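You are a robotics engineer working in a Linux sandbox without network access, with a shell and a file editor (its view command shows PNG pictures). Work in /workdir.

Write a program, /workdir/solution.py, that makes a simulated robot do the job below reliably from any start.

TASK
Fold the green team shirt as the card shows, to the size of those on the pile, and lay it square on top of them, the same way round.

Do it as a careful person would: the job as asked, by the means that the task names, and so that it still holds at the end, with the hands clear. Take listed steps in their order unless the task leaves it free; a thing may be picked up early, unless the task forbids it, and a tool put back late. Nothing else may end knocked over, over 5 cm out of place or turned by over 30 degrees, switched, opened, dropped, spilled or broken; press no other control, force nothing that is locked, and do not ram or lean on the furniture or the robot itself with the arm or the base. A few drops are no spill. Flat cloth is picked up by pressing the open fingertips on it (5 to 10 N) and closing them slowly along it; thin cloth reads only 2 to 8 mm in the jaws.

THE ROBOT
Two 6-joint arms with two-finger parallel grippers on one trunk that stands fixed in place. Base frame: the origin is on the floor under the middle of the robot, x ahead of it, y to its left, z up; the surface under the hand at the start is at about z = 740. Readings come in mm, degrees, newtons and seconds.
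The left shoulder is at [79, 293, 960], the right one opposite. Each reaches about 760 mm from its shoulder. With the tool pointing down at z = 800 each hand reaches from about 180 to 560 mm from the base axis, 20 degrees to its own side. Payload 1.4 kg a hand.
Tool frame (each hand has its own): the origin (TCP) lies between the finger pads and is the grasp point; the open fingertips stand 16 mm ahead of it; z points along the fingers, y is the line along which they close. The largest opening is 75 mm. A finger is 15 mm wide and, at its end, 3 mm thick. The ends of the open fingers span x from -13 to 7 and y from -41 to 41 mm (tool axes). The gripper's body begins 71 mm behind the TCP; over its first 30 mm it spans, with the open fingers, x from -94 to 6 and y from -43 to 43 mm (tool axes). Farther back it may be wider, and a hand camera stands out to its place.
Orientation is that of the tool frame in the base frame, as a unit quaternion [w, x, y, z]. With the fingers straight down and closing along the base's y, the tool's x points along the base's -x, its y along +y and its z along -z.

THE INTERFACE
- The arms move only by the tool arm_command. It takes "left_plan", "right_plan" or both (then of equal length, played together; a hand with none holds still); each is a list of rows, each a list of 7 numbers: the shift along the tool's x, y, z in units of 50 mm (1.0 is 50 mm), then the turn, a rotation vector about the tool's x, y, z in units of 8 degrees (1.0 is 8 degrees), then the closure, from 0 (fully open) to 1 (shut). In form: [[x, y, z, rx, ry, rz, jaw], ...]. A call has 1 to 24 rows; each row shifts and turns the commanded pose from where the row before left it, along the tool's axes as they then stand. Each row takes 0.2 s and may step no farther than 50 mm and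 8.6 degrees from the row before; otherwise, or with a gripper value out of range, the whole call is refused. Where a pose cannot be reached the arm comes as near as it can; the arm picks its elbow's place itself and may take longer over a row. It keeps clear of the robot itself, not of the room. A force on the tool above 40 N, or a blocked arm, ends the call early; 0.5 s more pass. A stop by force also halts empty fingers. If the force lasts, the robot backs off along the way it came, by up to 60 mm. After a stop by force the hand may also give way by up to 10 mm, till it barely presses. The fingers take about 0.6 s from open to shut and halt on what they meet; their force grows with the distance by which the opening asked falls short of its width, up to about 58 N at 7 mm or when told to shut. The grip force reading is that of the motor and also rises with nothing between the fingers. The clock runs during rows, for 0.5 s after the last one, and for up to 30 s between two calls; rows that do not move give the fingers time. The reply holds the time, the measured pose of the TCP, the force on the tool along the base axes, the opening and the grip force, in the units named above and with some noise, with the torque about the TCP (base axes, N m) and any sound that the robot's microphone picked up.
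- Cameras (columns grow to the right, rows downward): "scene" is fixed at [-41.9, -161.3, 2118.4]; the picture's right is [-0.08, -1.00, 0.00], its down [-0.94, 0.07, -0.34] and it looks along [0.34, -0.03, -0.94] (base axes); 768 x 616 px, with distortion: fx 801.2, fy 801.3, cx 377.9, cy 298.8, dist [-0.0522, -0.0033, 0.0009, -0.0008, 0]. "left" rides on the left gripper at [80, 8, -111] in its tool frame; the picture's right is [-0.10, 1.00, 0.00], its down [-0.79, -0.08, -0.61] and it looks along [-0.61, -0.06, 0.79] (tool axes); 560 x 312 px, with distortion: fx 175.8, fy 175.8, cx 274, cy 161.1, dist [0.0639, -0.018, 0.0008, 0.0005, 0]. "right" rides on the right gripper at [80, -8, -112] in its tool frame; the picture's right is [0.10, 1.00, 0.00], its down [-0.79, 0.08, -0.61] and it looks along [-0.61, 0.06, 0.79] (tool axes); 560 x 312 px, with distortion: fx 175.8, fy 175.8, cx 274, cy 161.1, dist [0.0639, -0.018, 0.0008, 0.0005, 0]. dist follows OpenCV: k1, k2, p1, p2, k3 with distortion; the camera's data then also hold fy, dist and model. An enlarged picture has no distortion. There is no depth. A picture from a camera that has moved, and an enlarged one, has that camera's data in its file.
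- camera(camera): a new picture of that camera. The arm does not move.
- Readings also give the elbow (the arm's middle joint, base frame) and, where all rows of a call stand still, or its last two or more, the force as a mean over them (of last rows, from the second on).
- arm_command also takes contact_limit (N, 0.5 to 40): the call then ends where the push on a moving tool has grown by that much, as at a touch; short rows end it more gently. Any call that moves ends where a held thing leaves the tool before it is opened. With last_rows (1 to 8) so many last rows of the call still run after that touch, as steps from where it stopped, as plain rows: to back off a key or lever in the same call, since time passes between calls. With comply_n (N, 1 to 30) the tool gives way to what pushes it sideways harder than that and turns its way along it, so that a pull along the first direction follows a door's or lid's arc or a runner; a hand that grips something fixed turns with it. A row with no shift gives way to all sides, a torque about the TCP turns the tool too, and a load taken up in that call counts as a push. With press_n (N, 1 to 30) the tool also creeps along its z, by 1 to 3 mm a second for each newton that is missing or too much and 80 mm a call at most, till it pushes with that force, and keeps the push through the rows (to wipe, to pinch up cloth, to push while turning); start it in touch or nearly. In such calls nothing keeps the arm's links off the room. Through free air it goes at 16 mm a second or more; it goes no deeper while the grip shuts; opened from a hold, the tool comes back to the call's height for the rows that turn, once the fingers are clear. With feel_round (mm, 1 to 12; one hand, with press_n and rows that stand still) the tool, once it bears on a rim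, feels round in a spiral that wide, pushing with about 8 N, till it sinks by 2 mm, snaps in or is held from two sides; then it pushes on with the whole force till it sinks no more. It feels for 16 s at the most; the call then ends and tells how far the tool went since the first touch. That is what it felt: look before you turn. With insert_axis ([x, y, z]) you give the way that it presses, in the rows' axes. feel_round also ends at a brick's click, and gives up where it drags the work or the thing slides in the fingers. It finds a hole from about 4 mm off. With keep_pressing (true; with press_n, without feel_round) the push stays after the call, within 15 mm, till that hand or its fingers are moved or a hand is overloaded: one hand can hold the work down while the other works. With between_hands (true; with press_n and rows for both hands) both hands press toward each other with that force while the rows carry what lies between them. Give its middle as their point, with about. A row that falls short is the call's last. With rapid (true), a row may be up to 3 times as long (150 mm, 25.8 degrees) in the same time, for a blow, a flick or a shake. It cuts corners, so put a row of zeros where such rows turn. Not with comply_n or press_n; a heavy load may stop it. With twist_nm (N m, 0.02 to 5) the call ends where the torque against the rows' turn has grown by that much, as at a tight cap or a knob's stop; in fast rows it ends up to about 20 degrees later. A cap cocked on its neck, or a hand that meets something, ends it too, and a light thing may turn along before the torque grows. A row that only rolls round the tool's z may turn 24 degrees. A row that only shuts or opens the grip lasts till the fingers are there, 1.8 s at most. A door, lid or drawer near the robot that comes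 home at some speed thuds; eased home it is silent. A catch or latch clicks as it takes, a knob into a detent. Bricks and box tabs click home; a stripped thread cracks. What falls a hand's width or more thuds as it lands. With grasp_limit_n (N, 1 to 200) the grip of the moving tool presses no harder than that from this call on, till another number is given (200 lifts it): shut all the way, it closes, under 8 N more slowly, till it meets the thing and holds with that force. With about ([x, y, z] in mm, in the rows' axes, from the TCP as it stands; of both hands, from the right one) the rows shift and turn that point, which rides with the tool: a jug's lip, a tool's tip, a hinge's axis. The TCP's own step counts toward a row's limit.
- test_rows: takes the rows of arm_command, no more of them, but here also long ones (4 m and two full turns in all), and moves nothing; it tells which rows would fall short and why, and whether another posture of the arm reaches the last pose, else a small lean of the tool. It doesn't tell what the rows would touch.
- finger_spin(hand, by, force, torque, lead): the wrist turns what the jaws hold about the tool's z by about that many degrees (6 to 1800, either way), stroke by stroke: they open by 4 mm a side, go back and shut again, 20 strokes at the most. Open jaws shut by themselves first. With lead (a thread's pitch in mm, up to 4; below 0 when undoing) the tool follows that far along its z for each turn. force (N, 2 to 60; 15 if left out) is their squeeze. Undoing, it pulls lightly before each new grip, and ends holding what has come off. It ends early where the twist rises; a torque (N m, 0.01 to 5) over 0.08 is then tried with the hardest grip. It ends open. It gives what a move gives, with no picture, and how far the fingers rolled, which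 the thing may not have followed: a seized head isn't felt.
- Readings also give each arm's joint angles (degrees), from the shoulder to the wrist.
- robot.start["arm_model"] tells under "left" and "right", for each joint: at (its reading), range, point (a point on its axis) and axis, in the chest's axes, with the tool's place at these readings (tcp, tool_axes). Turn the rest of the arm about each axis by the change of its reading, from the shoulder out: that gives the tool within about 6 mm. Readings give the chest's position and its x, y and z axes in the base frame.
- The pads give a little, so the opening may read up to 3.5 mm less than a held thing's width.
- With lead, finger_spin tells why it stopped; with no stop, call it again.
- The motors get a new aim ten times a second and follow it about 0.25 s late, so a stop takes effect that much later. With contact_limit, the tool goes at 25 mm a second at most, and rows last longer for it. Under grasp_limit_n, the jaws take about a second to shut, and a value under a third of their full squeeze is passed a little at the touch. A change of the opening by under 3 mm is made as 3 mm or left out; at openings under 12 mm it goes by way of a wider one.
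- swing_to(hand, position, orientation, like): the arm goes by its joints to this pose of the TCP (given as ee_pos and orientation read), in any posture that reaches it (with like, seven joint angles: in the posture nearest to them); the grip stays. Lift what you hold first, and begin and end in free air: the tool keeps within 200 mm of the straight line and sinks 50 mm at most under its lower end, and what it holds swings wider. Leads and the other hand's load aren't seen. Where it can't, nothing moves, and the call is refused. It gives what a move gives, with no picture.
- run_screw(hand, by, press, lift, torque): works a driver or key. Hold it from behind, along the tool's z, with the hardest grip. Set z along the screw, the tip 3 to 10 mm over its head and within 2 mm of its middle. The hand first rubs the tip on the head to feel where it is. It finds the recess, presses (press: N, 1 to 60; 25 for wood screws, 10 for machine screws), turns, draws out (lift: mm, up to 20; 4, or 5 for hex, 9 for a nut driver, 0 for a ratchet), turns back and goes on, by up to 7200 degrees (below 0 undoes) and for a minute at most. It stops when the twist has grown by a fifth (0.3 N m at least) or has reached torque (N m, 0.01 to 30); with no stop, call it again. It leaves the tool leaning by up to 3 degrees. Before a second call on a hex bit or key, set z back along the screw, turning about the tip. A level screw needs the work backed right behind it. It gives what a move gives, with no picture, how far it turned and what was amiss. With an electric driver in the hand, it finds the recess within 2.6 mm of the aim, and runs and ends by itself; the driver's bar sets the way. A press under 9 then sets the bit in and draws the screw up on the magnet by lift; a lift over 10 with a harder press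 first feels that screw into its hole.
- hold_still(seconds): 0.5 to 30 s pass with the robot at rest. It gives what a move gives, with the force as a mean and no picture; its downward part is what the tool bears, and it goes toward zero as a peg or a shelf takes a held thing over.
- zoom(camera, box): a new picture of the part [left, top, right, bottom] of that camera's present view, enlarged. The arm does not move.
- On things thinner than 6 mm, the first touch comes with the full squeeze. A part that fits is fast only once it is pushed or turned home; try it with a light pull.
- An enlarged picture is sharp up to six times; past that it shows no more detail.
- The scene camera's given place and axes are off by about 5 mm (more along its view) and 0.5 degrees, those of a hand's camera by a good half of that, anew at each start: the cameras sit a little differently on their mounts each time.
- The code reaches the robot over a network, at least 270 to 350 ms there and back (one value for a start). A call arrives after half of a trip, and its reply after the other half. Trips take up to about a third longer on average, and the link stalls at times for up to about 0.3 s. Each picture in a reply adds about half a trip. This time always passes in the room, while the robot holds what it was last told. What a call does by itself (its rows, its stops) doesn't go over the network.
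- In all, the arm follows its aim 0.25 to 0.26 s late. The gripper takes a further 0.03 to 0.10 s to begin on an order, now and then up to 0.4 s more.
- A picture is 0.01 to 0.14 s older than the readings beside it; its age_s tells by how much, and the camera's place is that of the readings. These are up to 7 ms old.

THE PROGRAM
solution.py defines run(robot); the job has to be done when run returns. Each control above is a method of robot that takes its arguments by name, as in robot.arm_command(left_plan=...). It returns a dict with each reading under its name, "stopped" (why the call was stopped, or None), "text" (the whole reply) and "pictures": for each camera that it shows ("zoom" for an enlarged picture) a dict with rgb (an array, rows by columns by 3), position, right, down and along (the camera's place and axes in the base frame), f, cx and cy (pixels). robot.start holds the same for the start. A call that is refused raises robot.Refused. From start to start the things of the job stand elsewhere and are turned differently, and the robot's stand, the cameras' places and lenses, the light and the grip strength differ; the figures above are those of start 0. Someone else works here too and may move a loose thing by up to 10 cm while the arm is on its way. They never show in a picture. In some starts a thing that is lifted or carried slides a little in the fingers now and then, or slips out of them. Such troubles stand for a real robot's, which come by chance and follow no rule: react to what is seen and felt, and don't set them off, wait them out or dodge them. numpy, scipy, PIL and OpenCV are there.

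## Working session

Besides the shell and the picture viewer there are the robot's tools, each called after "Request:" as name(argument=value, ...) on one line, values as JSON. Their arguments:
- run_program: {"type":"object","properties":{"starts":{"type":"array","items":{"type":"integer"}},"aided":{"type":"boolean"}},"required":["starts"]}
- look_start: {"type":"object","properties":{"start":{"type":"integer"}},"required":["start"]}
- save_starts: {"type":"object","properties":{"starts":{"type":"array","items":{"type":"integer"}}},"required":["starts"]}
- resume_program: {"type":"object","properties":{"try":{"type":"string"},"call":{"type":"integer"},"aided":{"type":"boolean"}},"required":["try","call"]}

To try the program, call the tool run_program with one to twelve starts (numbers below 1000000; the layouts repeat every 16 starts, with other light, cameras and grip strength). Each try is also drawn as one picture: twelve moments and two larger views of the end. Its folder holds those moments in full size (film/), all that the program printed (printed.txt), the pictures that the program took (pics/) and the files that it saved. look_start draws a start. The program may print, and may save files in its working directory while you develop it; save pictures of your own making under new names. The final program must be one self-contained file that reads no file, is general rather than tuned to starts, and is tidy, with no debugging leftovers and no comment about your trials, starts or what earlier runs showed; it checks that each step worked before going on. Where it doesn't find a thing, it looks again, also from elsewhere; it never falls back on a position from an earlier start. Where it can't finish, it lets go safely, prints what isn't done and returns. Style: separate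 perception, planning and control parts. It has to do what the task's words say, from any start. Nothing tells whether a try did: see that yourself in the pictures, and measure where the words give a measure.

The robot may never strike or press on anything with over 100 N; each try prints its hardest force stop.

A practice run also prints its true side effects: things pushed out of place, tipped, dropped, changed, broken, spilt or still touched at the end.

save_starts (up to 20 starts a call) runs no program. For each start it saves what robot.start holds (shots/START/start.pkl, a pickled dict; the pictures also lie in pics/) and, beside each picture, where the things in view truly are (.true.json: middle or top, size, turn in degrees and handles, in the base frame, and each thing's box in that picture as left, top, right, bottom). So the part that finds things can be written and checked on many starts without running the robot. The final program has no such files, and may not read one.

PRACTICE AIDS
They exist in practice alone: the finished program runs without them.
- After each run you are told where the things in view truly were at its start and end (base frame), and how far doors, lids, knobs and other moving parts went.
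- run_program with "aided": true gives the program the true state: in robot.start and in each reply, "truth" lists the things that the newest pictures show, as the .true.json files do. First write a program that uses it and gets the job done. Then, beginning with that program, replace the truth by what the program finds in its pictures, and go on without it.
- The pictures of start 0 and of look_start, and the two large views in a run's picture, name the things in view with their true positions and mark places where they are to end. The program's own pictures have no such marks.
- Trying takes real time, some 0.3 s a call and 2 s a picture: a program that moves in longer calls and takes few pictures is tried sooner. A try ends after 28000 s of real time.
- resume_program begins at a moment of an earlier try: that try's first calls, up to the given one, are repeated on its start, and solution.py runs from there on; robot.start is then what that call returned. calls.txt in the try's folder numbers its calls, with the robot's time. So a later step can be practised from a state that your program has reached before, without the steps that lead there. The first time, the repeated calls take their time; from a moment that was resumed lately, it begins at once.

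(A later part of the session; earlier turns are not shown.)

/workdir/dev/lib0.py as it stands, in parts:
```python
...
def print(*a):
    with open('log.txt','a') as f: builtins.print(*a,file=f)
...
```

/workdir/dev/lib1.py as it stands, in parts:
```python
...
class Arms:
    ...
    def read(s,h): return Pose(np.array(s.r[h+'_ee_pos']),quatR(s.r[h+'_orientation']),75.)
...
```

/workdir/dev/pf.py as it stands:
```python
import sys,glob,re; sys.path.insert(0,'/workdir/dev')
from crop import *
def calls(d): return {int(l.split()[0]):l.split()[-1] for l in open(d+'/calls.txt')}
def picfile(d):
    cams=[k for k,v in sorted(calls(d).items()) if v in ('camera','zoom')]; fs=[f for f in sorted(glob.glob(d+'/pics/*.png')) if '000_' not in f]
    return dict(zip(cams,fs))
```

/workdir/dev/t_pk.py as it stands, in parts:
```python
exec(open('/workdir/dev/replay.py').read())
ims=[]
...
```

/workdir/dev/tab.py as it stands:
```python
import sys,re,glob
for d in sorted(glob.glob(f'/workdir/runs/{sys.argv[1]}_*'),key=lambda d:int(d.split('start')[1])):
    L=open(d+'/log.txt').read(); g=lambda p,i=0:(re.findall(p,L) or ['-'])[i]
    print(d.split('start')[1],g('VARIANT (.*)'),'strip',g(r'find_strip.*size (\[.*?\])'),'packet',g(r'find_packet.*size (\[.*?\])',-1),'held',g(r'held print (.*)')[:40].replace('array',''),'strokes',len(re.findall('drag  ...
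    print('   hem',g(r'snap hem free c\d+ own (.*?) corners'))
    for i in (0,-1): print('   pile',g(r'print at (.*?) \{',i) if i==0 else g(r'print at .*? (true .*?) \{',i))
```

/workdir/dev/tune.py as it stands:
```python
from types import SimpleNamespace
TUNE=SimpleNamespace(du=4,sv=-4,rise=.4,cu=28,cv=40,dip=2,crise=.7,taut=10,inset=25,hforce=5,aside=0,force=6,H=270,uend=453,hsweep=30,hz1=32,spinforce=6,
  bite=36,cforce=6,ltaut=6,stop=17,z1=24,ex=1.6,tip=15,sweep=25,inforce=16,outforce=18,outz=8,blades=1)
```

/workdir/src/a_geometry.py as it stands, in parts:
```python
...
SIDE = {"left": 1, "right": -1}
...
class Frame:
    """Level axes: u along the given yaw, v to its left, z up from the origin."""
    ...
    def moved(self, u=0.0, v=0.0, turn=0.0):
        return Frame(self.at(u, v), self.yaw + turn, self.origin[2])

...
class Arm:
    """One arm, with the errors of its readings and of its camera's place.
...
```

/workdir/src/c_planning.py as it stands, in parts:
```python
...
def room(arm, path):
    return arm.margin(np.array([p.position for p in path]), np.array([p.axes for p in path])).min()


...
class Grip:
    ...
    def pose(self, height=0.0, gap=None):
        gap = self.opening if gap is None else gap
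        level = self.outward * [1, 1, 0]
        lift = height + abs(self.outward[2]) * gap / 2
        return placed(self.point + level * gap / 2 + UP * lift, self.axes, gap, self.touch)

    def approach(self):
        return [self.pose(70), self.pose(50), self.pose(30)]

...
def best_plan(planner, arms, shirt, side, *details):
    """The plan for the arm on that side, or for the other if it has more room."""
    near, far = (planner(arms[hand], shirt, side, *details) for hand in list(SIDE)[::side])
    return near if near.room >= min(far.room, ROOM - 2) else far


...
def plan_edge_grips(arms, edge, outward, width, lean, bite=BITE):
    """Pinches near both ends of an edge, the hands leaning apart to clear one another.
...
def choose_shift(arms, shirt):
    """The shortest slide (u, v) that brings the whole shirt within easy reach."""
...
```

```bash
cd /workdir; cut -c1-210 runs/017_start225/log.txt | head -120; ls runs/018_start245 runs/018_start245/pics | head -30; nproc
```

```text
VARIANT (20, 20, -16, 0.7, 1, 18)
  c1 t=1.7 rt=2 left n=5 room=10 at=[311. 240. 989.] [-15.   0.  -0.] err=[ 1.  -0.1 -0.6] F=[-2.3, 0.3, -3.2] op=75.0
  c1 t=1.7 rt=2 right n=5 room=10 at=[ 313. -238.  990.] [15.  0. -0.] err=[2.7 2.  0.1] F=[4.5, 2.1, 1.7] op=75.0
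  c4 t=4.6 rt=6 left n=6 room=16 at=[401. 157. 891.] [ 25.   5. -15.] err=[0.6 1.8 1.7] F=[4.0, -0.2, 1.4] op=75.0
  c4 t=4.6 rt=6 right n=6 room=16 at=[ 402. -155.  893.] [-25.   5.  15.] err=[ 2.  -0.2  3.4] F=[4.2, 0.0, 1.1] op=75.0
  c7 t=9.3 rt=17 left n=15 room=41 at=[466. 149. 881.] [-80.  18.  12.] err=[-0.3  1.2  0.3] F=[-5.9, 1.4, -1.4] op=75.0
  c7 t=9.3 rt=17 right n=15 room=41 at=[ 466. -150.  882.] [ 80.  18. -12.] err=[-1.  -2.5  0.8] F=[-3.1, -0.8, 0.1] op=75.0
  c10 t=12.1 rt=22 left n=5 room=23 at=[331. 173. 900.] [-85. -10.  -0.] err=[ 1.4 -1.4 -1.4] F=[-2.5, 3.4, -0.9] op=75.0
  c10 t=12.1 rt=22 right n=5 room=23 at=[ 333. -174.  900.] [ 85. -10.  -0.] err=[ 3.6  0.1 -1.1] F=[5.9, 2.5, -0.3] op=75.0
  c13 t=15.3 rt=28 left n=8 room=24 at=[305. 233. 971.] [-45.  25. -14.] err=[2.7 0.1 0.1] F=[0.7, -1.4, -1.4] op=75.0
  c13 t=15.3 rt=28 right n=8 room=24 at=[ 302. -233.  971.] [45. 25. 14.] err=[-0.5 -0.  -0.2] F=[2.1, 1.1, 0.5] op=75.0
  c16 t=18.9 rt=33 left n=9 room=12 at=[395. 256. 986.] [10. 12. 18.] err=[0.6 1.  0.7] F=[-1.5, 0.6, -1.0] op=75.0
  c16 t=18.9 rt=33 right n=9 room=12 at=[ 395. -257.  986.] [-10.  12. -18.] err=[ 0.3 -2.   1.2] F=[-5.1, -2.6, -2.2] op=75.0
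  c19 t=21.7 rt=38 left n=5 room=12 at=[317. 138. 878.] [-10. -15.  10.] err=[0.  0.3 1.7] F=[-4.9, 4.2, -0.8] op=75.0
  c19 t=21.7 rt=38 right n=5 room=12 at=[ 319. -140.  877.] [ 10. -15. -10.] err=[ 1.8 -2.9  1. ] F=[-7.2, -5.1, -1.6] op=75.0
  c22 t=24.9 rt=42 left n=7 room=9 at=[299. 302. 999.] [ 35.  -8. -16.] err=[ 4.5  0.2 -0.9] F=[2.7, 2.3, 1.7] op=75.0
  c22 t=24.9 rt=42 right n=7 room=9 at=[ 295. -305.  999.] [-35.  -8.  16.] err=[ 0.6 -2.9 -0.7] F=[5.1, -2.1, 3.6] op=75.0
  c25 t=27.6 rt=47 left n=5 room=11 at=[299. 476. 978.] [20. 10. -0.] err=[-1.1 -3.7 -1.5] F=[-2.4, -1.9, -0.7] op=75.0
  c25 t=27.6 rt=47 right n=5 room=11 at=[ 299. -479.  981.] [-20.  10.   0.] err=[-1.2  0.6  0.6] F=[-1.1, 2.5, -1.4] op=75.0
find_pile c28-28 cpu 0.3 -> True
    pile x 450, y -301, turned 3.3 z 802 | true x 454, y -311, turned 3.0 {2: (454, -311, 792, 3), 1: (461, -314, 771, 4), 0: (465, -310, 750, 2)}
   fit 19 views; from x 248, y 148, turned 0.0 -> x 256, y 135, turned -1.6 size [] doubt [5.1 4.3 0.4] support [411  43  75  79  78  96  28  40  51  50  39  27 142 101  98 171  76 629 491]
find_pile c28-28 cpu 0.3 -> True
    pile x 449, y -309, turned 2.0 z 803 | true x 454, y -311, turned 3.0 {2: (454, -311, 792, 3), 1: (461, -314, 771, 4), 0: (465, -310, 750, 2)}
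survey c0-28 cpu 1.8 -> x 256, y 135, turned -1.6 z 740
    true own [[4,-182,2],[0,183,3],[385,279,3],[392,-270,3],[486,5,2]] top 7 corners [[0,183,3],[4,-182,2],[392,-270,3],[385,279,3],[486,5,2]] top 7
    errors [ 0.5 -0.4  1.9 -4.7 -1.5 -0.4 -7.3  0.1  9.3  5.8  0.6 -4.9] [ 0.2 -0.5  0.4  1.4 -1.4  2.2  5.9 -0.9 -2.7 -4.3  2.9 -3.6] [ 0.6  0.7 -4.4 -0.6  0.3 -0.5]
  c29 t=34.0 rt=56 left n=11 room=9 at=[359. 280. 975.] [-22.   2.   0.] err=[-1.7 -2.3 -1.1] F=[-0.1, 0.9, 1.1] op=75.0
  c29 t=34.0 rt=56 right n=11 room=9 at=[351. -22. 976.] [8. 2. 8.] err=[-1.3 -2.2 -0.1] F=[-5.2, -4.3, -2.0] op=75.0
   cover {1: np.float32(0.9948454), -1: np.float32(0.9948454)}
   fit 3 views; from x 256, y 135, turned -1.6 -> x 255, y 136, turned -1.3 size [] doubt [0.5 0.7 0.2] support [ 80 102  11  28  13   8  22   5   6  10   9   9   7]
    true own [[4,-183,2],[2,182,3],[388,275,3],[391,-274,3],[487,1,2]] top 7
  c33 t=38.6 rt=64 right n=12 room=10 at=[ 304. -481.  983.] [-20.  10.   0.] err=[ 4.1 -0.9  2.5] F=[5.8, -5.2, 3.2] op=75.0
  c34 t=41.0 rt=66 left n=8 room=16 at=[277. 312. 789.] [-1. -6. -0.] err=[ 0.4 -3.5  2.9] F=[1.8, -0.3, 2.4] op=44.1
  c35 t=44.6 rt=96 left n=14 room=17 at=[279. 298. 761.] [-1. -6.  0.] err=[-2.7  4.3 11.3] F=[0.3, 1.8, 10.5] op=2.3
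  c36 t=49.4 rt=138 left n=20 room=13 at=[272. 114. 816.] [-2. -6. 20.] err=[-0.3 -0.4 -3.3] F=[-0.6, 1.8, -1.8] op=30.2
flip c32-36 cpu 0.1 -> None
  c37 t=52.6 rt=142 left n=12 room=9 at=[367. 280. 973.] [-21.   1.   0.] err=[-1.6 -3.5 -2.6] F=[3.9, -1.0, 0.6] op=75.0
  c37 t=52.6 rt=142 right n=12 room=10 at=[362. -20. 977.] [19.  2. 16.] err=[-2.2  0.3  1.8] F=[3.0, 1.5, 0.3] op=75.0
   cover {1: np.float32(0.005154639), -1: np.float32(0.9945781)}
   fit 3 views; from x 255, y 136, turned -1.3 -> x 249, y 140, turned -1.5 size [] doubt [0.5 0.6 0.2] support [  7   5   9   9   7   6  21  10  15  29  11 143  68]
    true own [[5,-180,2],[14,9,15],[331,245,2],[393,-269,2],[485,7,2]] top 29
  c41 t=56.0 rt=148 left n=6 room=10 at=[298. 480. 978.] [20. 10.  0.] err=[-1.7 -0.4 -2.4] F=[6.2, 2.8, 3.1] op=75.0
  c42 t=58.4 rt=150 right n=8 room=15 at=[258. -40. 789.] [ -8. -12.   0.] err=[-0.6  0.5  2.3] F=[0.6, -0.6, 2.6] op=44.3
  c43 t=62.0 rt=175 right n=14 room=-0 at=[262. -26. 759.] [ -7. -12.  -1.] err=[-2.2 -1.4 14.5] F=[1.3, -0.6, 7.4] op=1.9
  c44 t=66.8 rt=218 right n=20 room=7 at=[250. 123. 814.] [ -8. -12.   4.] err=[-2.2 -1.2 -3. ] F=[6.8, 9.0, -0.1] op=30.0
flip c40-44 cpu 0.1 -> None
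  c45 t=68.8 rt=223 left n=6 room=8 at=[375. 283. 977.] [-22.   1.  -0.] err=[ 1.  -3.1  1.1] F=[-1.6, 1.2, -1.3] op=75.0
  c45 t=68.8 rt=223 right n=6 room=9 at=[367. -17. 972.] [18.  1. 16.] err=[-0.1  0.2 -3.6] F=[-5.9, -3.0, -4.6] op=75.0
   cover {1: np.float32(0.005236459), -1: np.float32(0.0058575873)}
  c49 t=72.1 rt=230 left n=5 room=8 at=[511. 279. 978.] [-31.   7.  16.] err=[-2.2  1.7  2.1] F=[-11.9, 2.2, -4.7] op=75.0
  c49 t=72.1 rt=230 right n=5 room=9 at=[505. -20. 977.] [-1. 19. 16.] err=[-2.   1.7  0.7] F=[-8.4, -4.0, -3.6] op=75.0
   cover {1: np.float32(0.99230766), -1: np.float32(0.9948454)}
   fit 3 views; from x 249, y 140, turned -1.5 -> x 241, y 132, turned -0.6 size [-30.  -28.6  13.4] doubt [0.6 5.3 0.7] support [41 25 20 31  7  8 10 10 10  7]
    true own [[25,-2,12],[20,56,25],[341,248,2],[349,-246,2],[486,3,2]] top 31
  c53 t=77.5 rt=238 right n=12 room=13 at=[ 301. -482.  980.] [-20.  10.   0.] err=[ 0.8 -1.8 -0.3] F=[2.2, -1.5, 0.8] op=75.0
  c54 t=80.9 rt=241 left n=13 room=11 at=[561. 352. 792.] [38. 16. -0.] err=[1.1 1.6 4.5] F=[9.2, 1.1, 0.2] op=46.0
  c55 t=84.5 rt=266 left n=14 room=20 at=[572. 338. 760.] [38. 16.  0.] err=[12.8  7.6 25.3] F=[-4.4, 1.0, 6.1] op=2.3
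  c57 t=91.3 rt=328 left n=26 room=6 at=[556.  71. 819.] [-36.  23.  28.] err=[-1.8  0.7 -6.7] F=[5.4, -2.3, -1.4] op=30.2
flip c52-57 cpu 0.1 -> None
  c58 t=95.1 rt=332 left n=12 room=8 at=[515. 272. 972.] [-31.   7.  16.] err=[ 2.2 -1.6 -3.5] F=[8.9, -2.6, 2.2] op=75.0
  c58 t=95.1 rt=332 right n=12 room=11 at=[510. -31. 977.] [ 9. 19. 24.] err=[-2.1 -3.2  0.7] F=[-7.6, -3.4, -4.9] op=75.0
   cover {1: np.float32(0.00587193), -1: np.float32(0.9948454)}
   fit 3 views; from x 241, y 132, turned -0.6 -> x 237, y 122, turned -0.1 size [-28.1 -35.1  12.5] doubt [0.7 5.8 0.8] support [10  9 10  9  9  4 21 20 34 52]
    true own [[30,7,9],[31,24,28],[371,-31,24],[351,-239,2],[484,0,2]] top 30
  c62 t=98.9 rt=340 left n=8 room=9 at=[300. 481. 977.] [20. 10.  0.] err=[ 0.2  1.4 -3.5] F=[-0.5, -0.2, -0.7] op=75.0
  c63 t=101.9 rt=343 right n=11 room=12 at=[555. -94. 791.] [-37.  24.   0.] err=[ 2.  -1.9  3.1] F=[-4.0, -2.5, 1.0] op=46.0
  c64 t=105.5 rt=367 right n=14 room=8 at=[562. -83. 759.] [-38.  24.  -2.] err=[13.1 -2.5 28.6] F=[-2.8, -2.1, 6.1] op=2.5
  c66 t=112.3 rt=418 right n=26 room=7 at=[563. 152. 816.] [25. 56. 28.] err=[ 1.2 -0.6 -6.9] F=[10.2, 7.3, -3.9] op=30.4
flip c61-66 cpu 0.1 -> None
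  c67 t=114.7 rt=425 left n=8 room=10 at=[516. 267. 978.] [-30.  13.   8.] err=[-2.5 -0.5  1.4] F=[-6.6, 0.7, -1.8] op=75.0
  c67 t=114.7 rt=425 right n=8 room=8 at=[521. -36. 973.] [10. 19. 24.] err=[ 2.5 -0.8 -2.5] F=[-1.5, -0.6, -1.3] op=75.0
   cover {1: np.float32(0.005154639), -1: np.float32(0.005154639)}
  c71 t=117.8 rt=431 left n=5 room=10 at=[369. 263. 971.] [-25.   1.   0.] err=[ 1.4  1.2 -0.4] F=[-5.0, 1.2, -2.1] op=75.0
  c71 t=117.8 rt=431 right n=5 room=8 at=[366. -16. 971.] [25.  7.  0.] err=[-2.9  1.1 -1. ] F=[8.4, 8.2, 3.5] op=75.0
  snap strip c75 own [[31,6,14],[29,20,22],[374,-16,19],[379,63,20],[485,-3,2]] top 32 corners [[13,95,10],[14,-77,12],[477,-87,10],[476,101,8],[485,-3,2]] top 32
  c76 t=122.5 rt=438 left n=10 room=12 at=[307. 256. 898.] [-90.  22.  -0.] err=[ 0.5 -0.9  0.8] F=[4.3, -0.7, 1.2] op=75.0
  c76 t=122.5 rt=438 right n=10 room=12 at=[307. -14. 897.] [90. 21. -0.] err=[ 1.1 -1.7 -0.1] F=[4.8, 4.0, 0.9] op=75.0
   fit 5 views; from x 237, y 122, turned -0.1 -> x 247, y 130, turned -0.7 size [175.4 207.7 181.5] doubt [0.5 0.5 0.1] support [190 149   0   0   3   1   0   0   1   2 153 202 113]
find_strip c70-78 cpu 0.2 -> x 247, y 130, turned -0.7 size [175.4 207.7 181.5] doubt [0.5 0.5 0.1] support [190 149   0   0   3   1   0   0   1   2 153 202 113]
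    true own [[21,-1,14],[19,13,22],[364,-20,19],[368,59,20],[475,-6,2]] top 32 corners [[2,87,10],[4,-85,12],[467,-90,10],[465,98,8],[475,-6,2]] top 32
   test left hand would fall short: row 1, 2, 3, 4 (row 1: the arm would meet the other arm; short by 9.0 mm and 0.0 degrees; another posture of the arm reaches the last pose) ri
   test every row is in reach
  c81 t=126.0 rt=442 left n=6 room=29 at=[256. 195. 788.] [-91.  21.   0.] err=[-0.4  3.2  0.4] F=[0.5, 1.7, 2.5] op=47.7
  c81 t=126.0 rt=442 right n=6 room=33 at=[253.  60. 788.] [90. 21.  0.] err=[-1.  -7.   0.8] F=[0.5, -1.6, 2.0] op=47.9
  c82 t=129.6 rt=461 left n=14 room=26 at=[279. 194. 763.] [-91.  21.  -0.] err=[ 5.4 -1.4 10.5] F=[-3.7, 3.3, 15.9] op=3.8
  c82 t=129.6 rt=461 right n=14 room=26 at=[272.  57. 760.] [89. 20.  1.] err=[ 1.6  5.6 16.8] F=[-1.6, -3.8, 8.1] op=3.1
take_edge c78-82 cpu 0.0 -> {'left': <<run_path>.Grip object at 0x7f391fd5b570>, 'right': <<run_path>.Grip o
  c83 t=132.8 rt=482 left n=12 room=8 at=[ 267.  200. 1026.] [-91.  22.   4.] err=[ 2.7 -2.  -1.7] F=[0.6, 1.0, -1.6] op=3.6
  c83 t=132.8 rt=482 right n=12 room=17 at=[ 263.   56. 1027.] [89. 22. -0.] err=[-1.6 -1.3 -0.4] F=[-3.3, -7.6, -6.0] op=3.4
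   fit 3 views; from x 66, y 132, turned -0.7 -> x 54, y 156, turned -3.5 size [] doubt [0.5 3.8 0.5] support [35  6  5  9 17 18 10  6  6 32]
  c87 t=138.0 rt=521 left n=15 room=8 at=[477. 203. 792.] [-91.  22.   0.] err=[1.7 0.9 3. ] F=[1.0, -0.5, 1.7] op=3.6
  c87 t=138.0 rt=521 right n=15 room=11 at=[470.  56. 784.] [89. 22. -3.] err=[-2.1 -1.2 -5.8] F=[-1.7, -1.6, -0.4] op=3.4
  c88 t=140.4 rt=534 left n=8 room=27 at=[494. 201. 838.] [-91.  22.   0.] err=[ 3.9 -1.4 -1.5] F=[5.5, 0.2, -0.8] op=29.8
  c88 t=140.4 rt=534 right n=8 room=9 at=[487.  58. 837.] [89. 22. -8.] err=[ 0.8  0.1 -2.5] F=[12.5, 8.7, -0.2] op=30.2
  snap hem free c89 own [[477,1,4],[468,28,5],[376,-25,16],[375,54,14],[486,-4,2]] top 46 corners [[251,93,9],[270,-110,12],[481,-87,12],[470,98,9],[486,-4,2]] top 46
  c90 t=142.8 rt=541 left n=6 room=13 at=[392. 267. 943.] [-55.   0.  -0.] err=[ 2.7 -0.4 -3.5] F=[7.2, -1.9, 0.8] op=75.0
  c90 t=142.8 rt=541 right n=6 room=10 at=[388.   1. 943.] [55.  5. -8.] err=[-1.  -0.2 -3.7] F=[-5.0, -6.2, -3.9] op=75.0
   fit 3 views; from x 424, y 132, turned -0.5 -> x 417, y 131, turned 0.2 size [229.6 201.8] doubt [0.7 0.6 0.4] support [ 5 72  3 48  7 88  3 68]
find_packet c89-93 cpu 0.1 -> x 417, y 131, turned 0.2 size [229.6 201.8] doubt [0.7 0.6 0.4] support [ 5 72  3 48  7 88  3 68]
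    true own [[113,-4,4],[106,23,5],[11,-23,16],[15,56,14],[122,-10,2]] top 46 corners [[-107,102,9],[-100,-102,12],[112,-93,12],[112,93,9],[122,-10,2]] top 46
place x 400, y -180, turned 2.0
  c94 t=148.5 rt=548 left n=12 room=15 at=[417. 129. 838.] [-126.   13.    0.] err=[2.1 0.7 2.9] F=[6.1, -2.6, 0.3] op=75.0
  c94 t=148.5 rt=548 right n=12 room=11 at=[ 299. -480.  981.] [-20.  10.  -0.] err=[-1.3 -0.   1.4] F=[6.4, -3.7, 2.3] op=75.0
  c96 t=157.1 rt=612 left n=35 room=17 at=[393. 135. 770.] [73. 14. -2.] err=[21.2 -2.5 15.9] F=[5.1, -0.6, 7.5] op=74.8
  c97 t=159.3 rt=625 left n=7 room=18 at=[379. 136. 835.] [73. 14.  0.] err=[ 0.5  2.9 -4. ] F=[-1.6, 1.9, -2.5] op=75.0
stroke c93-97 cpu 0.1 -> None
  c98 t=163.7 rt=628 left n=18 room=17 at=[341. 264. 944.] [-55.  -0.   0.] err=[ 3.1 -1.1 -1.6] F=[-0.5, 0.1, -1.3] op=75.0
  c98 t=163.7 rt=628 right n=18 room=15 at=[338.  -4. 949.] [55.  6. -0.] err=[-1.1 -1.   2.2] F=[-5.8, -7.1, -4.0] op=75.0
   fit 3 views; from x 376, y 132, turned -177.0 -> x 377, y 130, turned 178.7 size [234.8 201.9] doubt [0.7 0.5 0.4] support [ 5 89  8 54  5 59  1 47]
find_packet c97-101 cpu 0.2 -> x 377, y 130, turned 178.7 size [234.8 201.9] doubt [0.7 0.5 0.4] support [ 5 89  8 54  5 59  1 47]
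    true own [[107,1,4],[98,26,5],[6,-22,13],[6,57,13],[116,-6,2]] top 47 corners [[109,-89,11],[102,97,10],[-117,97,13],[-105,-103,12],[116,-6,2]] top 47
  c102 t=168.1 rt=634 left n=11 room=17 at=[302. 479. 979.] [20. 10.  0.] err=[ 2.1 -0.8 -0.8] F=[-1.6, -0.7, -3.6] op=75.0
  c103 t=171.1 rt=637 right n=11 room=8 at=[ 403. -242.  988.] [-25.  -8.  16.] err=[ 0.7  1.2 -1. ] F=[7.9, 0.3, 3.1] op=75.0
  c106 t=174.9 rt=641 right n=10 room=8 at=[ 424. -336.  971.] [ 38. -14. -16.] err=[-0.7  1.9  2.2] F=[7.4, 0.5, 2.3] op=75.0
find_pile c107-107 cpu 0.1 -> True
    pile x 451, y -309, turned 2.3 z 803 | true x 454, y -311, turned 3.0 {2: (454, -311, 792, 3), 1: (461, -314, 771, 4), 0: (465, -310, 750, 2)}
check_pile c101-107 cpu 0.1 -> None
    pile x 451, y -309, turned 2.3 z 803 | true x 454, y -311, turned 3.0 {2: (454, -311, 792, 3), 1: (461, -314, 771, 4), 0: (465, -310, 750, 2)}
   drag x 451, y -309, turned 2.3 -> x 400, y -180, turned 2.0 room 8 angles [-71.3 -39.5   0. ] at [0. 0.]
runs/018_start245:
calls.txt
film
film.png
log.txt
pics
printed.txt
solution.py
state.pkl

runs/018_start245/pics:
000_left.json
000_left.png
000_right.json
000_right.png
000_scene.json
000_scene.png
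002_left.json
002_left.png
003_right.json
003_right.png
005_left.json
005_left.png
007_right.json
007_right.png
009_left.json
009_left.png
010_right.json
010_right.png
013_left.json
2
```

```bash
cd /workdir; cat > /tmp/t1.py <<'E'
exec(open('/workdir/dev/replay.py').read())
TUNE.cv=20; TUNE.sv=-8
arms={h:Arm(h) for h in SIDE}
L={0:(240,64,0),1:(258,136,-1),2:(194,-13,-5),3:(238,56,3),4:(224,10,12),5:(196,125,4),6:(224,58,-6),7:(204,213,-11),8:(280,56,3),9:(285,206,-11),10:(268,-3,15),11:(200,-66,0),12:(272,15,1),13:(230,26,6),14:(274,127,9),15:(201,22,1)}
def rep(s):
    o=''
    for side in (1,-1):
        for pl in (plan_corner,plan_sleeve):
            p=best_plan(pl,arms,s,side); o+=f' {p.grip.arm.hand[0]}{p.room:3.0f} {int(p.grip.angles[0]-s.yaw):4d},{int(p.grip.angles[1]):3d}|'
    g=plan_edge_grips(arms,s.moved(-10),-1,170,28)
    for h in g: o+=f' roll{g[h].angles[2]:4.0f} rm{room(g[h].arm,g[h].approach()[1:]+[g[h].pose()]):3.0f}'
    return o
for k,(x,y,a) in L.items():
    s=Frame((x,y),a); print(k,(x,y,a),rep(s),choose_shift(arms,s))
print()
for a in (-12,0,15):
  for x in (235,250,265,280):
    for y in (-40,60,160):
        print((x,y,a),rep(Frame((x,y),a)))
E
python /tmp/t1.py
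```

```text
0 (240, 64, 0)  l 13    0,-12| l  5   37,  8| r 12    0,-12| l  8  -37, 56| roll   0 rm 19 roll   0 rm 19 [0. 0.]
1 (258, 136, -1)  l 17    0, -6| l 14   37, 16| r  7    0, -6| l  5  -37, 48| roll   0 rm 22 roll   0 rm 35 [0. 0.]
2 (194, -13, -5)  l  9    0,-24| l  8   37,  8| r  8    0,-30| r 12  -37,  8| roll -18 rm  4 roll  24 rm -4 [45.8  4. ]
3 (238, 56, 3)  l 12    0,-18| l  6   37,  8| l  5    6,-12| l  5  -37, 56| roll   0 rm 12 roll   0 rm 20 [0. 0.]
4 (224, 10, 12)  l  8    0,-30| l 12   37,  8| r  4    0, -6| r 10  -37, 24| roll -21 rm 11 roll   0 rm 11 [0. 0.]
5 (196, 125, 4)  l  8    0,-30| l 13   37,  8| l 10    0,-24| r 10  -37, 16| roll -24 rm -1 roll  18 rm  5 [43.9 -3.1]
6 (224, 58, -6)  l  8    0,-12| l 12   37, 16| r  5    0,-24| l  8  -37, 56| roll   0 rm  8 roll  12 rm 12 [0. 0.]
7 (204, 213, -11)  l 12    0,-12| l 22   37, 16| l  8    0,-36| r 12  -37,  8| roll  -9 rm 14 roll  24 rm -1 [59.4 -1.7]
8 (280, 56, 3)  l 11    0, -6| l  5   37, 16| r  3    0, -6| r  2  -37, 32| roll   0 rm 31 roll   0 rm 51 [0. 0.]
9 (285, 206, -11)  l 33    0, -6| l  8   37, 32| l  8    0, -6| l 12  -37, 40| roll   0 rm 14 roll   0 rm 37 [0. 0.]
10 (268, -3, 15)  l  2    0,-18| l  9   37,  8| l  6  -24, 24| r  7  -27, 32| roll   0 rm 17 roll   0 rm 45 [0. 0.]
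11 (200, -66, 0)  l  2    0,-24| l  6   37,  8| r  8    0,-24| r 12  -37,  8| roll -18 rm  4 roll  18 rm  4 [50.  6.]
12 (272, 15, 1)  l  5    0, -6| l  6   37, 16| r 10    0, -6| r 10  -37, 24| roll   0 rm 36 roll   0 rm 41 [0. 0.]
13 (230, 26, 6)  l  9    0,-24| l 10   37,  8| r  8    0,-12| r  8  -37, 16| roll  -6 rm  8 roll   0 rm 14 [0. 0.]
14 (274, 127, 9)  l 18    0,-12| l  6   37,  8| r  8    0, -6| l  4  -37, 48| roll   0 rm 21 roll   0 rm 45 [0. 0.]
15 (201, 22, 1)  l  9    0,-24| l 13   37,  8| r  8    0,-24| r 11  -37,  8| roll -21 rm  6 roll  18 rm  6 [0. 0.]

(235, -40, -12)  r  5   -6, -6| l 11   37, 32| r  3    0,-24| r 11  -37,  8| roll   0 rm 22 roll  12 rm 10
(235, 60, -12)  l 11    0, -6| l 17   37, 24| r  3    0,-24| r 13  -37,  8| roll   0 rm 22 roll  12 rm 10
(235, 160, -12)  l 11    0, -6| l 15   37, 24| r  8    0,-24| r  9  -37,  8| roll   0 rm 22 roll  12 rm 10
(250, -40, -12)  l 11    0, -6| l  8   37, 32| r 13    0,-24| r 13  -37,  8| roll   0 rm 36 roll   0 rm  8
(250, 60, -12)  l 11    0, -6| l  9   37, 24| r  6    0,-24| r 13  -37,  8| roll   0 rm 32 roll   0 rm  8
(250, 160, -12)  l 16    0, -6| l 10   37, 24| r  8    0,-24| r 12  -37,  8| roll   0 rm 26 roll   0 rm  8
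(265, -40, -12)  l  4    0, -6| l  5   27, 32| r 11    0,-18| r 13  -37,  8| roll   0 rm 49 roll   0 rm 23
(265, 60, -12)  l 15    0, -6| l 13   37, 32| r  3    0,-18| r  8  -37,  8| roll   0 rm 35 roll   0 rm 23
(265, 160, -12)  l 15    0, -6| l  4   37, 24| r  7    0,-18| r 12  -37,  8| roll   0 rm 26 roll   0 rm 23
(280, -40, -12)  r  1    6, 12| l  6   37, 40| r  8    0,-12| r 11  -37,  8| roll   0 rm 53 roll   0 rm 29
(280, 60, -12)  l 14    0, -6| l 13   37, 32| l  3   18,-12| r  9  -37,  8| roll   0 rm 39 roll   0 rm 38
(280, 160, -12)  l 28    0, -6| l 13   37, 32| r  7    0,-12| l 10  -37, 48| roll   0 rm 25 roll   0 rm 38
(235, -40, 0)  l  5    0,-12| l -1   37,  8| r  9    0,-12| r 11  -37,  8| roll   0 rm 14 roll   0 rm 14
(235, 60, 0)  l  9    0,-12| l  4   37,  8| l  3    0,-12| l  1  -37, 56| roll   0 rm 14 roll   0 rm 14
(235, 160, 0)  l  9    0,-12| l 10   37,  8| r  9    0,-12| l 12  -37, 40| roll   0 rm 14 roll   0 rm 14
(250, -40, 0)  l  8    0,-12| l  8   37, 16| r 10    0,-12| r 10  -37, 16| roll   0 rm 29 roll   0 rm 28
(250, 60, 0)  l 10    0,-12| l 16   37, 16| l 10    6, -6| r  8  -37, 16| roll   0 rm 26 roll   0 rm 29
(250, 160, 0)  l 10    0,-12| l 11   37, 16| r 13    0,-12| l  8  -37, 40| roll   0 rm 19 roll   0 rm 29
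(265, -40, 0)  l  5    0, -6| l 10   37, 24| r 11    0, -6| r  7  -37, 16| roll   0 rm 44 roll   0 rm 31
(265, 60, 0)  l 14    0, -6| l  8   37, 16| l  2    0, -6| r  9  -37, 24| roll   0 rm 29 roll   0 rm 44
(265, 160, 0)  l 22    0, -6| l  4   37, 16| r 10    0, -6| l 13  -37, 48| roll   0 rm 23 roll   0 rm 44
(280, -40, 0)  l  2    0, -6| l  8   37, 24| r  9    0, -6| r 16  -37, 24| roll   0 rm 47 roll   0 rm 34
(280, 60, 0)  l 12    0, -6| l 12   37, 24| l  4    0,  0| r  3  -37, 24| roll   0 rm 32 roll   0 rm 50
(280, 160, 0)  l 26    0, -6| l 14   37, 24| r 10    0, -6| l 12  -37, 48| roll   0 rm 26 roll   0 rm 43
(235, -40, 15)  r  4  -30,-30| l 14   37,  8| r 10    0, -6| r  9  -37, 24| roll -21 rm 13 roll   0 rm 23
(235, 60, 15)  l  5    0,-30| l 13   37,  8| r  8    0, -6| l  8  -37, 48| roll -21 rm 13 roll   0 rm 23
(235, 160, 15)  l  5    0,-30| l 23   37,  8| l 10    0, -6| l 21  -37, 40| roll -21 rm 13 roll   0 rm 23
(250, -40, 15)  l 12    0,-24| l 12   37,  8| r  8    0, -6| r 10  -37, 32| roll  -9 rm 11 roll   0 rm 36
(250, 60, 15)  l 13    0,-24| l 14   37,  8| r 11    0, -6| r 10  -37, 40| roll  -9 rm 11 roll   0 rm 38
(250, 160, 15)  l 13    0,-24| l 17   37,  8| r 10    0, -6| l 14  -37, 40| roll  -9 rm 11 roll   0 rm 38
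(265, -40, 15)  l  9    0,-18| l 13   37,  8| r 13    0, -6| r 12  -37, 32| roll   0 rm 14 roll   0 rm 39
(265, 60, 15)  l 10    0,-18| l 11   37,  8| r 11    0, -6| r  6  -32, 40| roll   0 rm 14 roll   0 rm 52
(265, 160, 15)  l 10    0,-18| l 10   37,  8| r  9    0, -6| l  5  -37, 40| roll   0 rm 14 roll   0 rm 40
(280, -40, 15)  l  5    6,-12| l  5   37,  8| r 11    0, -6| r  8  -27, 32| roll   0 rm 29 roll   0 rm 43
(280, 60, 15)  l  7    6,-12| l 14   37,  8| l  4    0,  6| r -1  -22, 40| roll   0 rm 25 roll   0 rm 50
(280, 160, 15)  l  7    6,-12| l  1   37,  8| r 11    0, -6| l  7  -37, 48| roll   0 rm 18 roll   0 rm 39
```

```bash
cd /workdir; grep -h STOP runs/01[3-8]*/log.txt | cut -c1-330 | sort | uniq -c | sort -rn | head -20; grep -l STOP runs/01[5-8]*/log.txt; python dev/tab.py 018 | grep -v hem | cut -c1-230
```

```text
      1    STOP None ['right hand out of reach, approached as far as the arm can: row 8 (row 8: joint 4 at its end (1 is at the shoulder); short by 13.0 mm and 0.0 degrees)']
      1    STOP None ['right hand out of reach, approached as far as the arm can: row 6 (row 6: joint 4 at its end (1 is at the shoulder); short by 4.0 mm and 0.0 degrees)']
      1    STOP None ['left hand out of reach, approached as far as the arm can: row 10 (row 10: joint 4, 6 at its end (1 is at the shoulder); short by 8.0 mm and 1.0 degrees)']
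runs/015_start194/log.txt
240 (22, 35, -4, 2, 0.4, 1, 18) strip [182.2 217.6 209.8] packet [237.6 217.5] held (([-2.1,  4.8]), 3.650450385984499, strokes 2
   pile [15.5  9.6] 1.8 true [[-123,-100,27],[105,-108,7],[96,129,1],[-127,108,17],[118,17,1]] top 33 [[89,89,8],[71,-69,9],[30,9,14],[44,-4,6],[118,17,1]] top 33
   pile true [[-124,-106,23],[103,-111,6],[95,125,7],[-129,105,17],[117,14,2]] top 32 [[88,88,8],[71,-72,8],[24,6,13],[44,-6,5],[117,14,2]] top 32
241 (22, 50, 4, 2, 0.4, 1, 18) strip [211.5 229.6 207.5] packet [231.  224.9] held None strokes 2
   pile [15.5 -5.5] -2.4 true [[-119,99,16],[-123,-106,16],[98,-128,-11],[104,116,13],[122,-7,-1]] top 34 [[82,93,6],[89,-123,-26],[40,-8,11],[45,-11,8],[122,-7,-1]] top 34
   pile true [[-54,-11,19],[-45,-223,22],[174,-227,-11],[167,13,20],[191,-106,-2]] top 34 [[146,-9,6],[164,-223,-28],[109,-108,9],[114,-113,6],[191,-106,-2]] top 34
242 (40, 42, -4, 0, 0.4, 1, 18) strip [188.9 211.2 203.2] packet [231.  209.2] held None strokes 4
   pile [13.5 -7.7] -3.1 true [[-116,109,8],[-127,-97,22],[87,-117,-2],[105,114,23],[114,-8,2]] top 41 [[87,127,-25],[74,-69,10],[34,22,14],[54,11,6],[114,-8,2]] top 41
   pile true [[-121,100,13],[-134,-107,12],[88,-124,-7],[89,121,-15],[107,-22,2]] top 38 [[83,128,-22],[70,-85,4],[28,14,12],[51,8,5],[107,-22,2]] top 38
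243 (40, 50, 4, 2, 0.6, 1, 18) strip [194.3 204.3 220.9] packet [234.3 223. ] held (([16.9,  6. ]), 1.2162538324778325 strokes 2
   pile [16.9 13.1] 3.1 true [[-113,-107,25],[113,-97,7],[103,131,2],[-121,109,27],[122,18,1]] top 37 [[98,78,8],[68,-66,5],[-17,-1,8],[41,5,5],[122,18,1]] top 37
   pile true [[-114,-112,24],[112,-105,5],[99,129,1],[-119,102,31],[123,10,0]] top 35 [[99,75,7],[70,-74,4],[-15,-3,5],[44,1,5],[123,10,0]] top 35
244 (22, 42, -4, 4, 0.6, 1, 18) strip [168.5 222.3 220.3] packet - held - strokes 0
   pile -
   pile -
245 (40, 35, 4, 2, 0.4, 1, 18) strip [181.9 212.6 201. ] packet [237.1 214. ] held (([16.7, 14.5]), 2.1787696287554468 strokes 2
   pile [23.5  5.1] 2.6 true [[-120,-95,21],[113,-109,2],[99,117,-10],[-124,104,22],[125,16,-6]] top 34 [[96,74,8],[81,-75,5],[51,22,9],[42,-11,5],[125,16,-6]] top 34
   pile true [[-121,-95,20],[111,-111,1],[99,114,-9],[-125,104,21],[124,14,-5]] top 33 [[94,73,7],[80,-77,4],[50,21,8],[41,-12,5],[124,14,-5]] top 33
246 (22, 50, -10, 2, 0.4, 1, 14) strip [200.1 215.2 212.8] packet [231.6 218.2] held (([10.2, -4.8]), -2.905670800981482 strokes 2
   pile [16.6 -0.9] -1.9 true [[-126,-99,28],[96,-120,-1],[108,118,10],[-117,108,12],[120,3,2]] top 31 [[96,106,3],[80,-72,6],[45,9,14],[34,-16,5],[120,3,2]] top 31
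   pile true [[-128,-103,24],[96,-123,0],[107,115,12],[-117,106,14],[119,0,2]] top 31 [[95,106,4],[81,-74,8],[43,7,11],[36,-18,5],[119,0,2]] top 31
247 (40, 58, -4, 0, 0.6, 1, 14) strip [205.5 222.9 206.2] packet [234.6 215.2] held (([13.5, -0.8]), -0.408001731069276 strokes 2
   pile [16.9 -6.4] -1.2 true [[-114,-105,33],[107,-108,3],[110,109,12],[-112,108,20],[118,-3,2]] top 44 [[92,115,-10],[78,-105,5],[37,18,11],[38,-26,5],[118,-3,2]] top 44
   pile true [[-115,-108,32],[106,-111,1],[109,107,13],[-113,105,22],[120,-6,1]] top 42 [[92,119,-19],[77,-107,3],[35,18,11],[37,-26,5],[120,-6,1]] top 42
248 (22, 42, 4, 4, 0.4, 1, 22) strip [188.1 220.  225.9] packet [235. 230.] held (([ 18.6, -13.9]), -3.7257713113133 strokes 2
   pile [ 20.3 -12.6] -5.3 true [[-122,-103,24],[95,-127,-1],[109,120,6],[-111,108,22],[121,-15,1]] top 36 [[101,84,7],[79,-86,8],[40,1,14],[51,-4,6],[121,-15,1]] top 36
   pile true [[-122,-104,23],[95,-129,1],[111,116,9],[-106,112,15],[121,-20,0]] top 35 [[101,82,7],[78,-89,9],[42,-3,10],[54,-6,5],[121,-20,0]] top 35
250 (40, 42, -10, 2, 0.4, 0, 22) strip [196.6 214.  204.7] packet [240.1 213.3] held (([21.7,  5.4]), 2.596906103591266, strokes 2
   pile [25.7  2.2] 2.7 true [[-125,98,13],[-117,-102,13],[124,-93,6],[104,123,-3],[125,11,-6]] top 34 [[97,73,7],[77,-74,6],[51,15,11],[54,-4,5],[125,11,-6]] top 34
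   pile true [[-124,98,14],[-117,-104,11],[120,-98,4],[106,120,0],[125,7,-6]] top 34 [[96,70,7],[76,-76,5],[50,13,9],[53,-6,5],[125,7,-6]] top 34
251 (40, 50, -4, 2, 0.4, 1, 18) strip [191.  218.6 205.3] packet [229.2 214.8] held None strokes 2
   pile [  5.9 -10.3] -0.1 true [[-126,104,14],[-136,-102,15],[92,-124,4],[88,115,6],[108,-8,2]] top 35 [[86,65,8],[79,-106,2],[29,15,11],[31,5,5],[108,-8,2]] top 35
   pile true [[-131,94,15],[-135,-106,9],[94,-124,2],[87,113,10],[110,-9,2]] top 36 [[84,63,10],[81,-105,1],[28,14,12],[31,4,5],[110,-9,2]] top 36
255 (22, 58, -4, 2, 0.4, 0, 14) strip [167.2 203.2 207.7] packet [226.4 211.4] held (([23.7, -9.2]), -1.550780298281239 strokes 2
   pile [22.1 -6. ] -4.3 true [[-101,91,16],[-118,-99,15],[105,-122,4],[98,143,-24],[128,-13,-6]] top 35 [[36,106,-16],[88,-68,8],[41,8,9],[118,82,-3],[128,-13,-6]] top 35
   pile true [[-100,92,18],[-122,-100,15],[99,-127,0],[93,150,-23],[124,-17,-5]] top 33 [[37,105,-17],[84,-73,9],[39,9,7],[117,78,0],[124,-17,-5]] top 33
```

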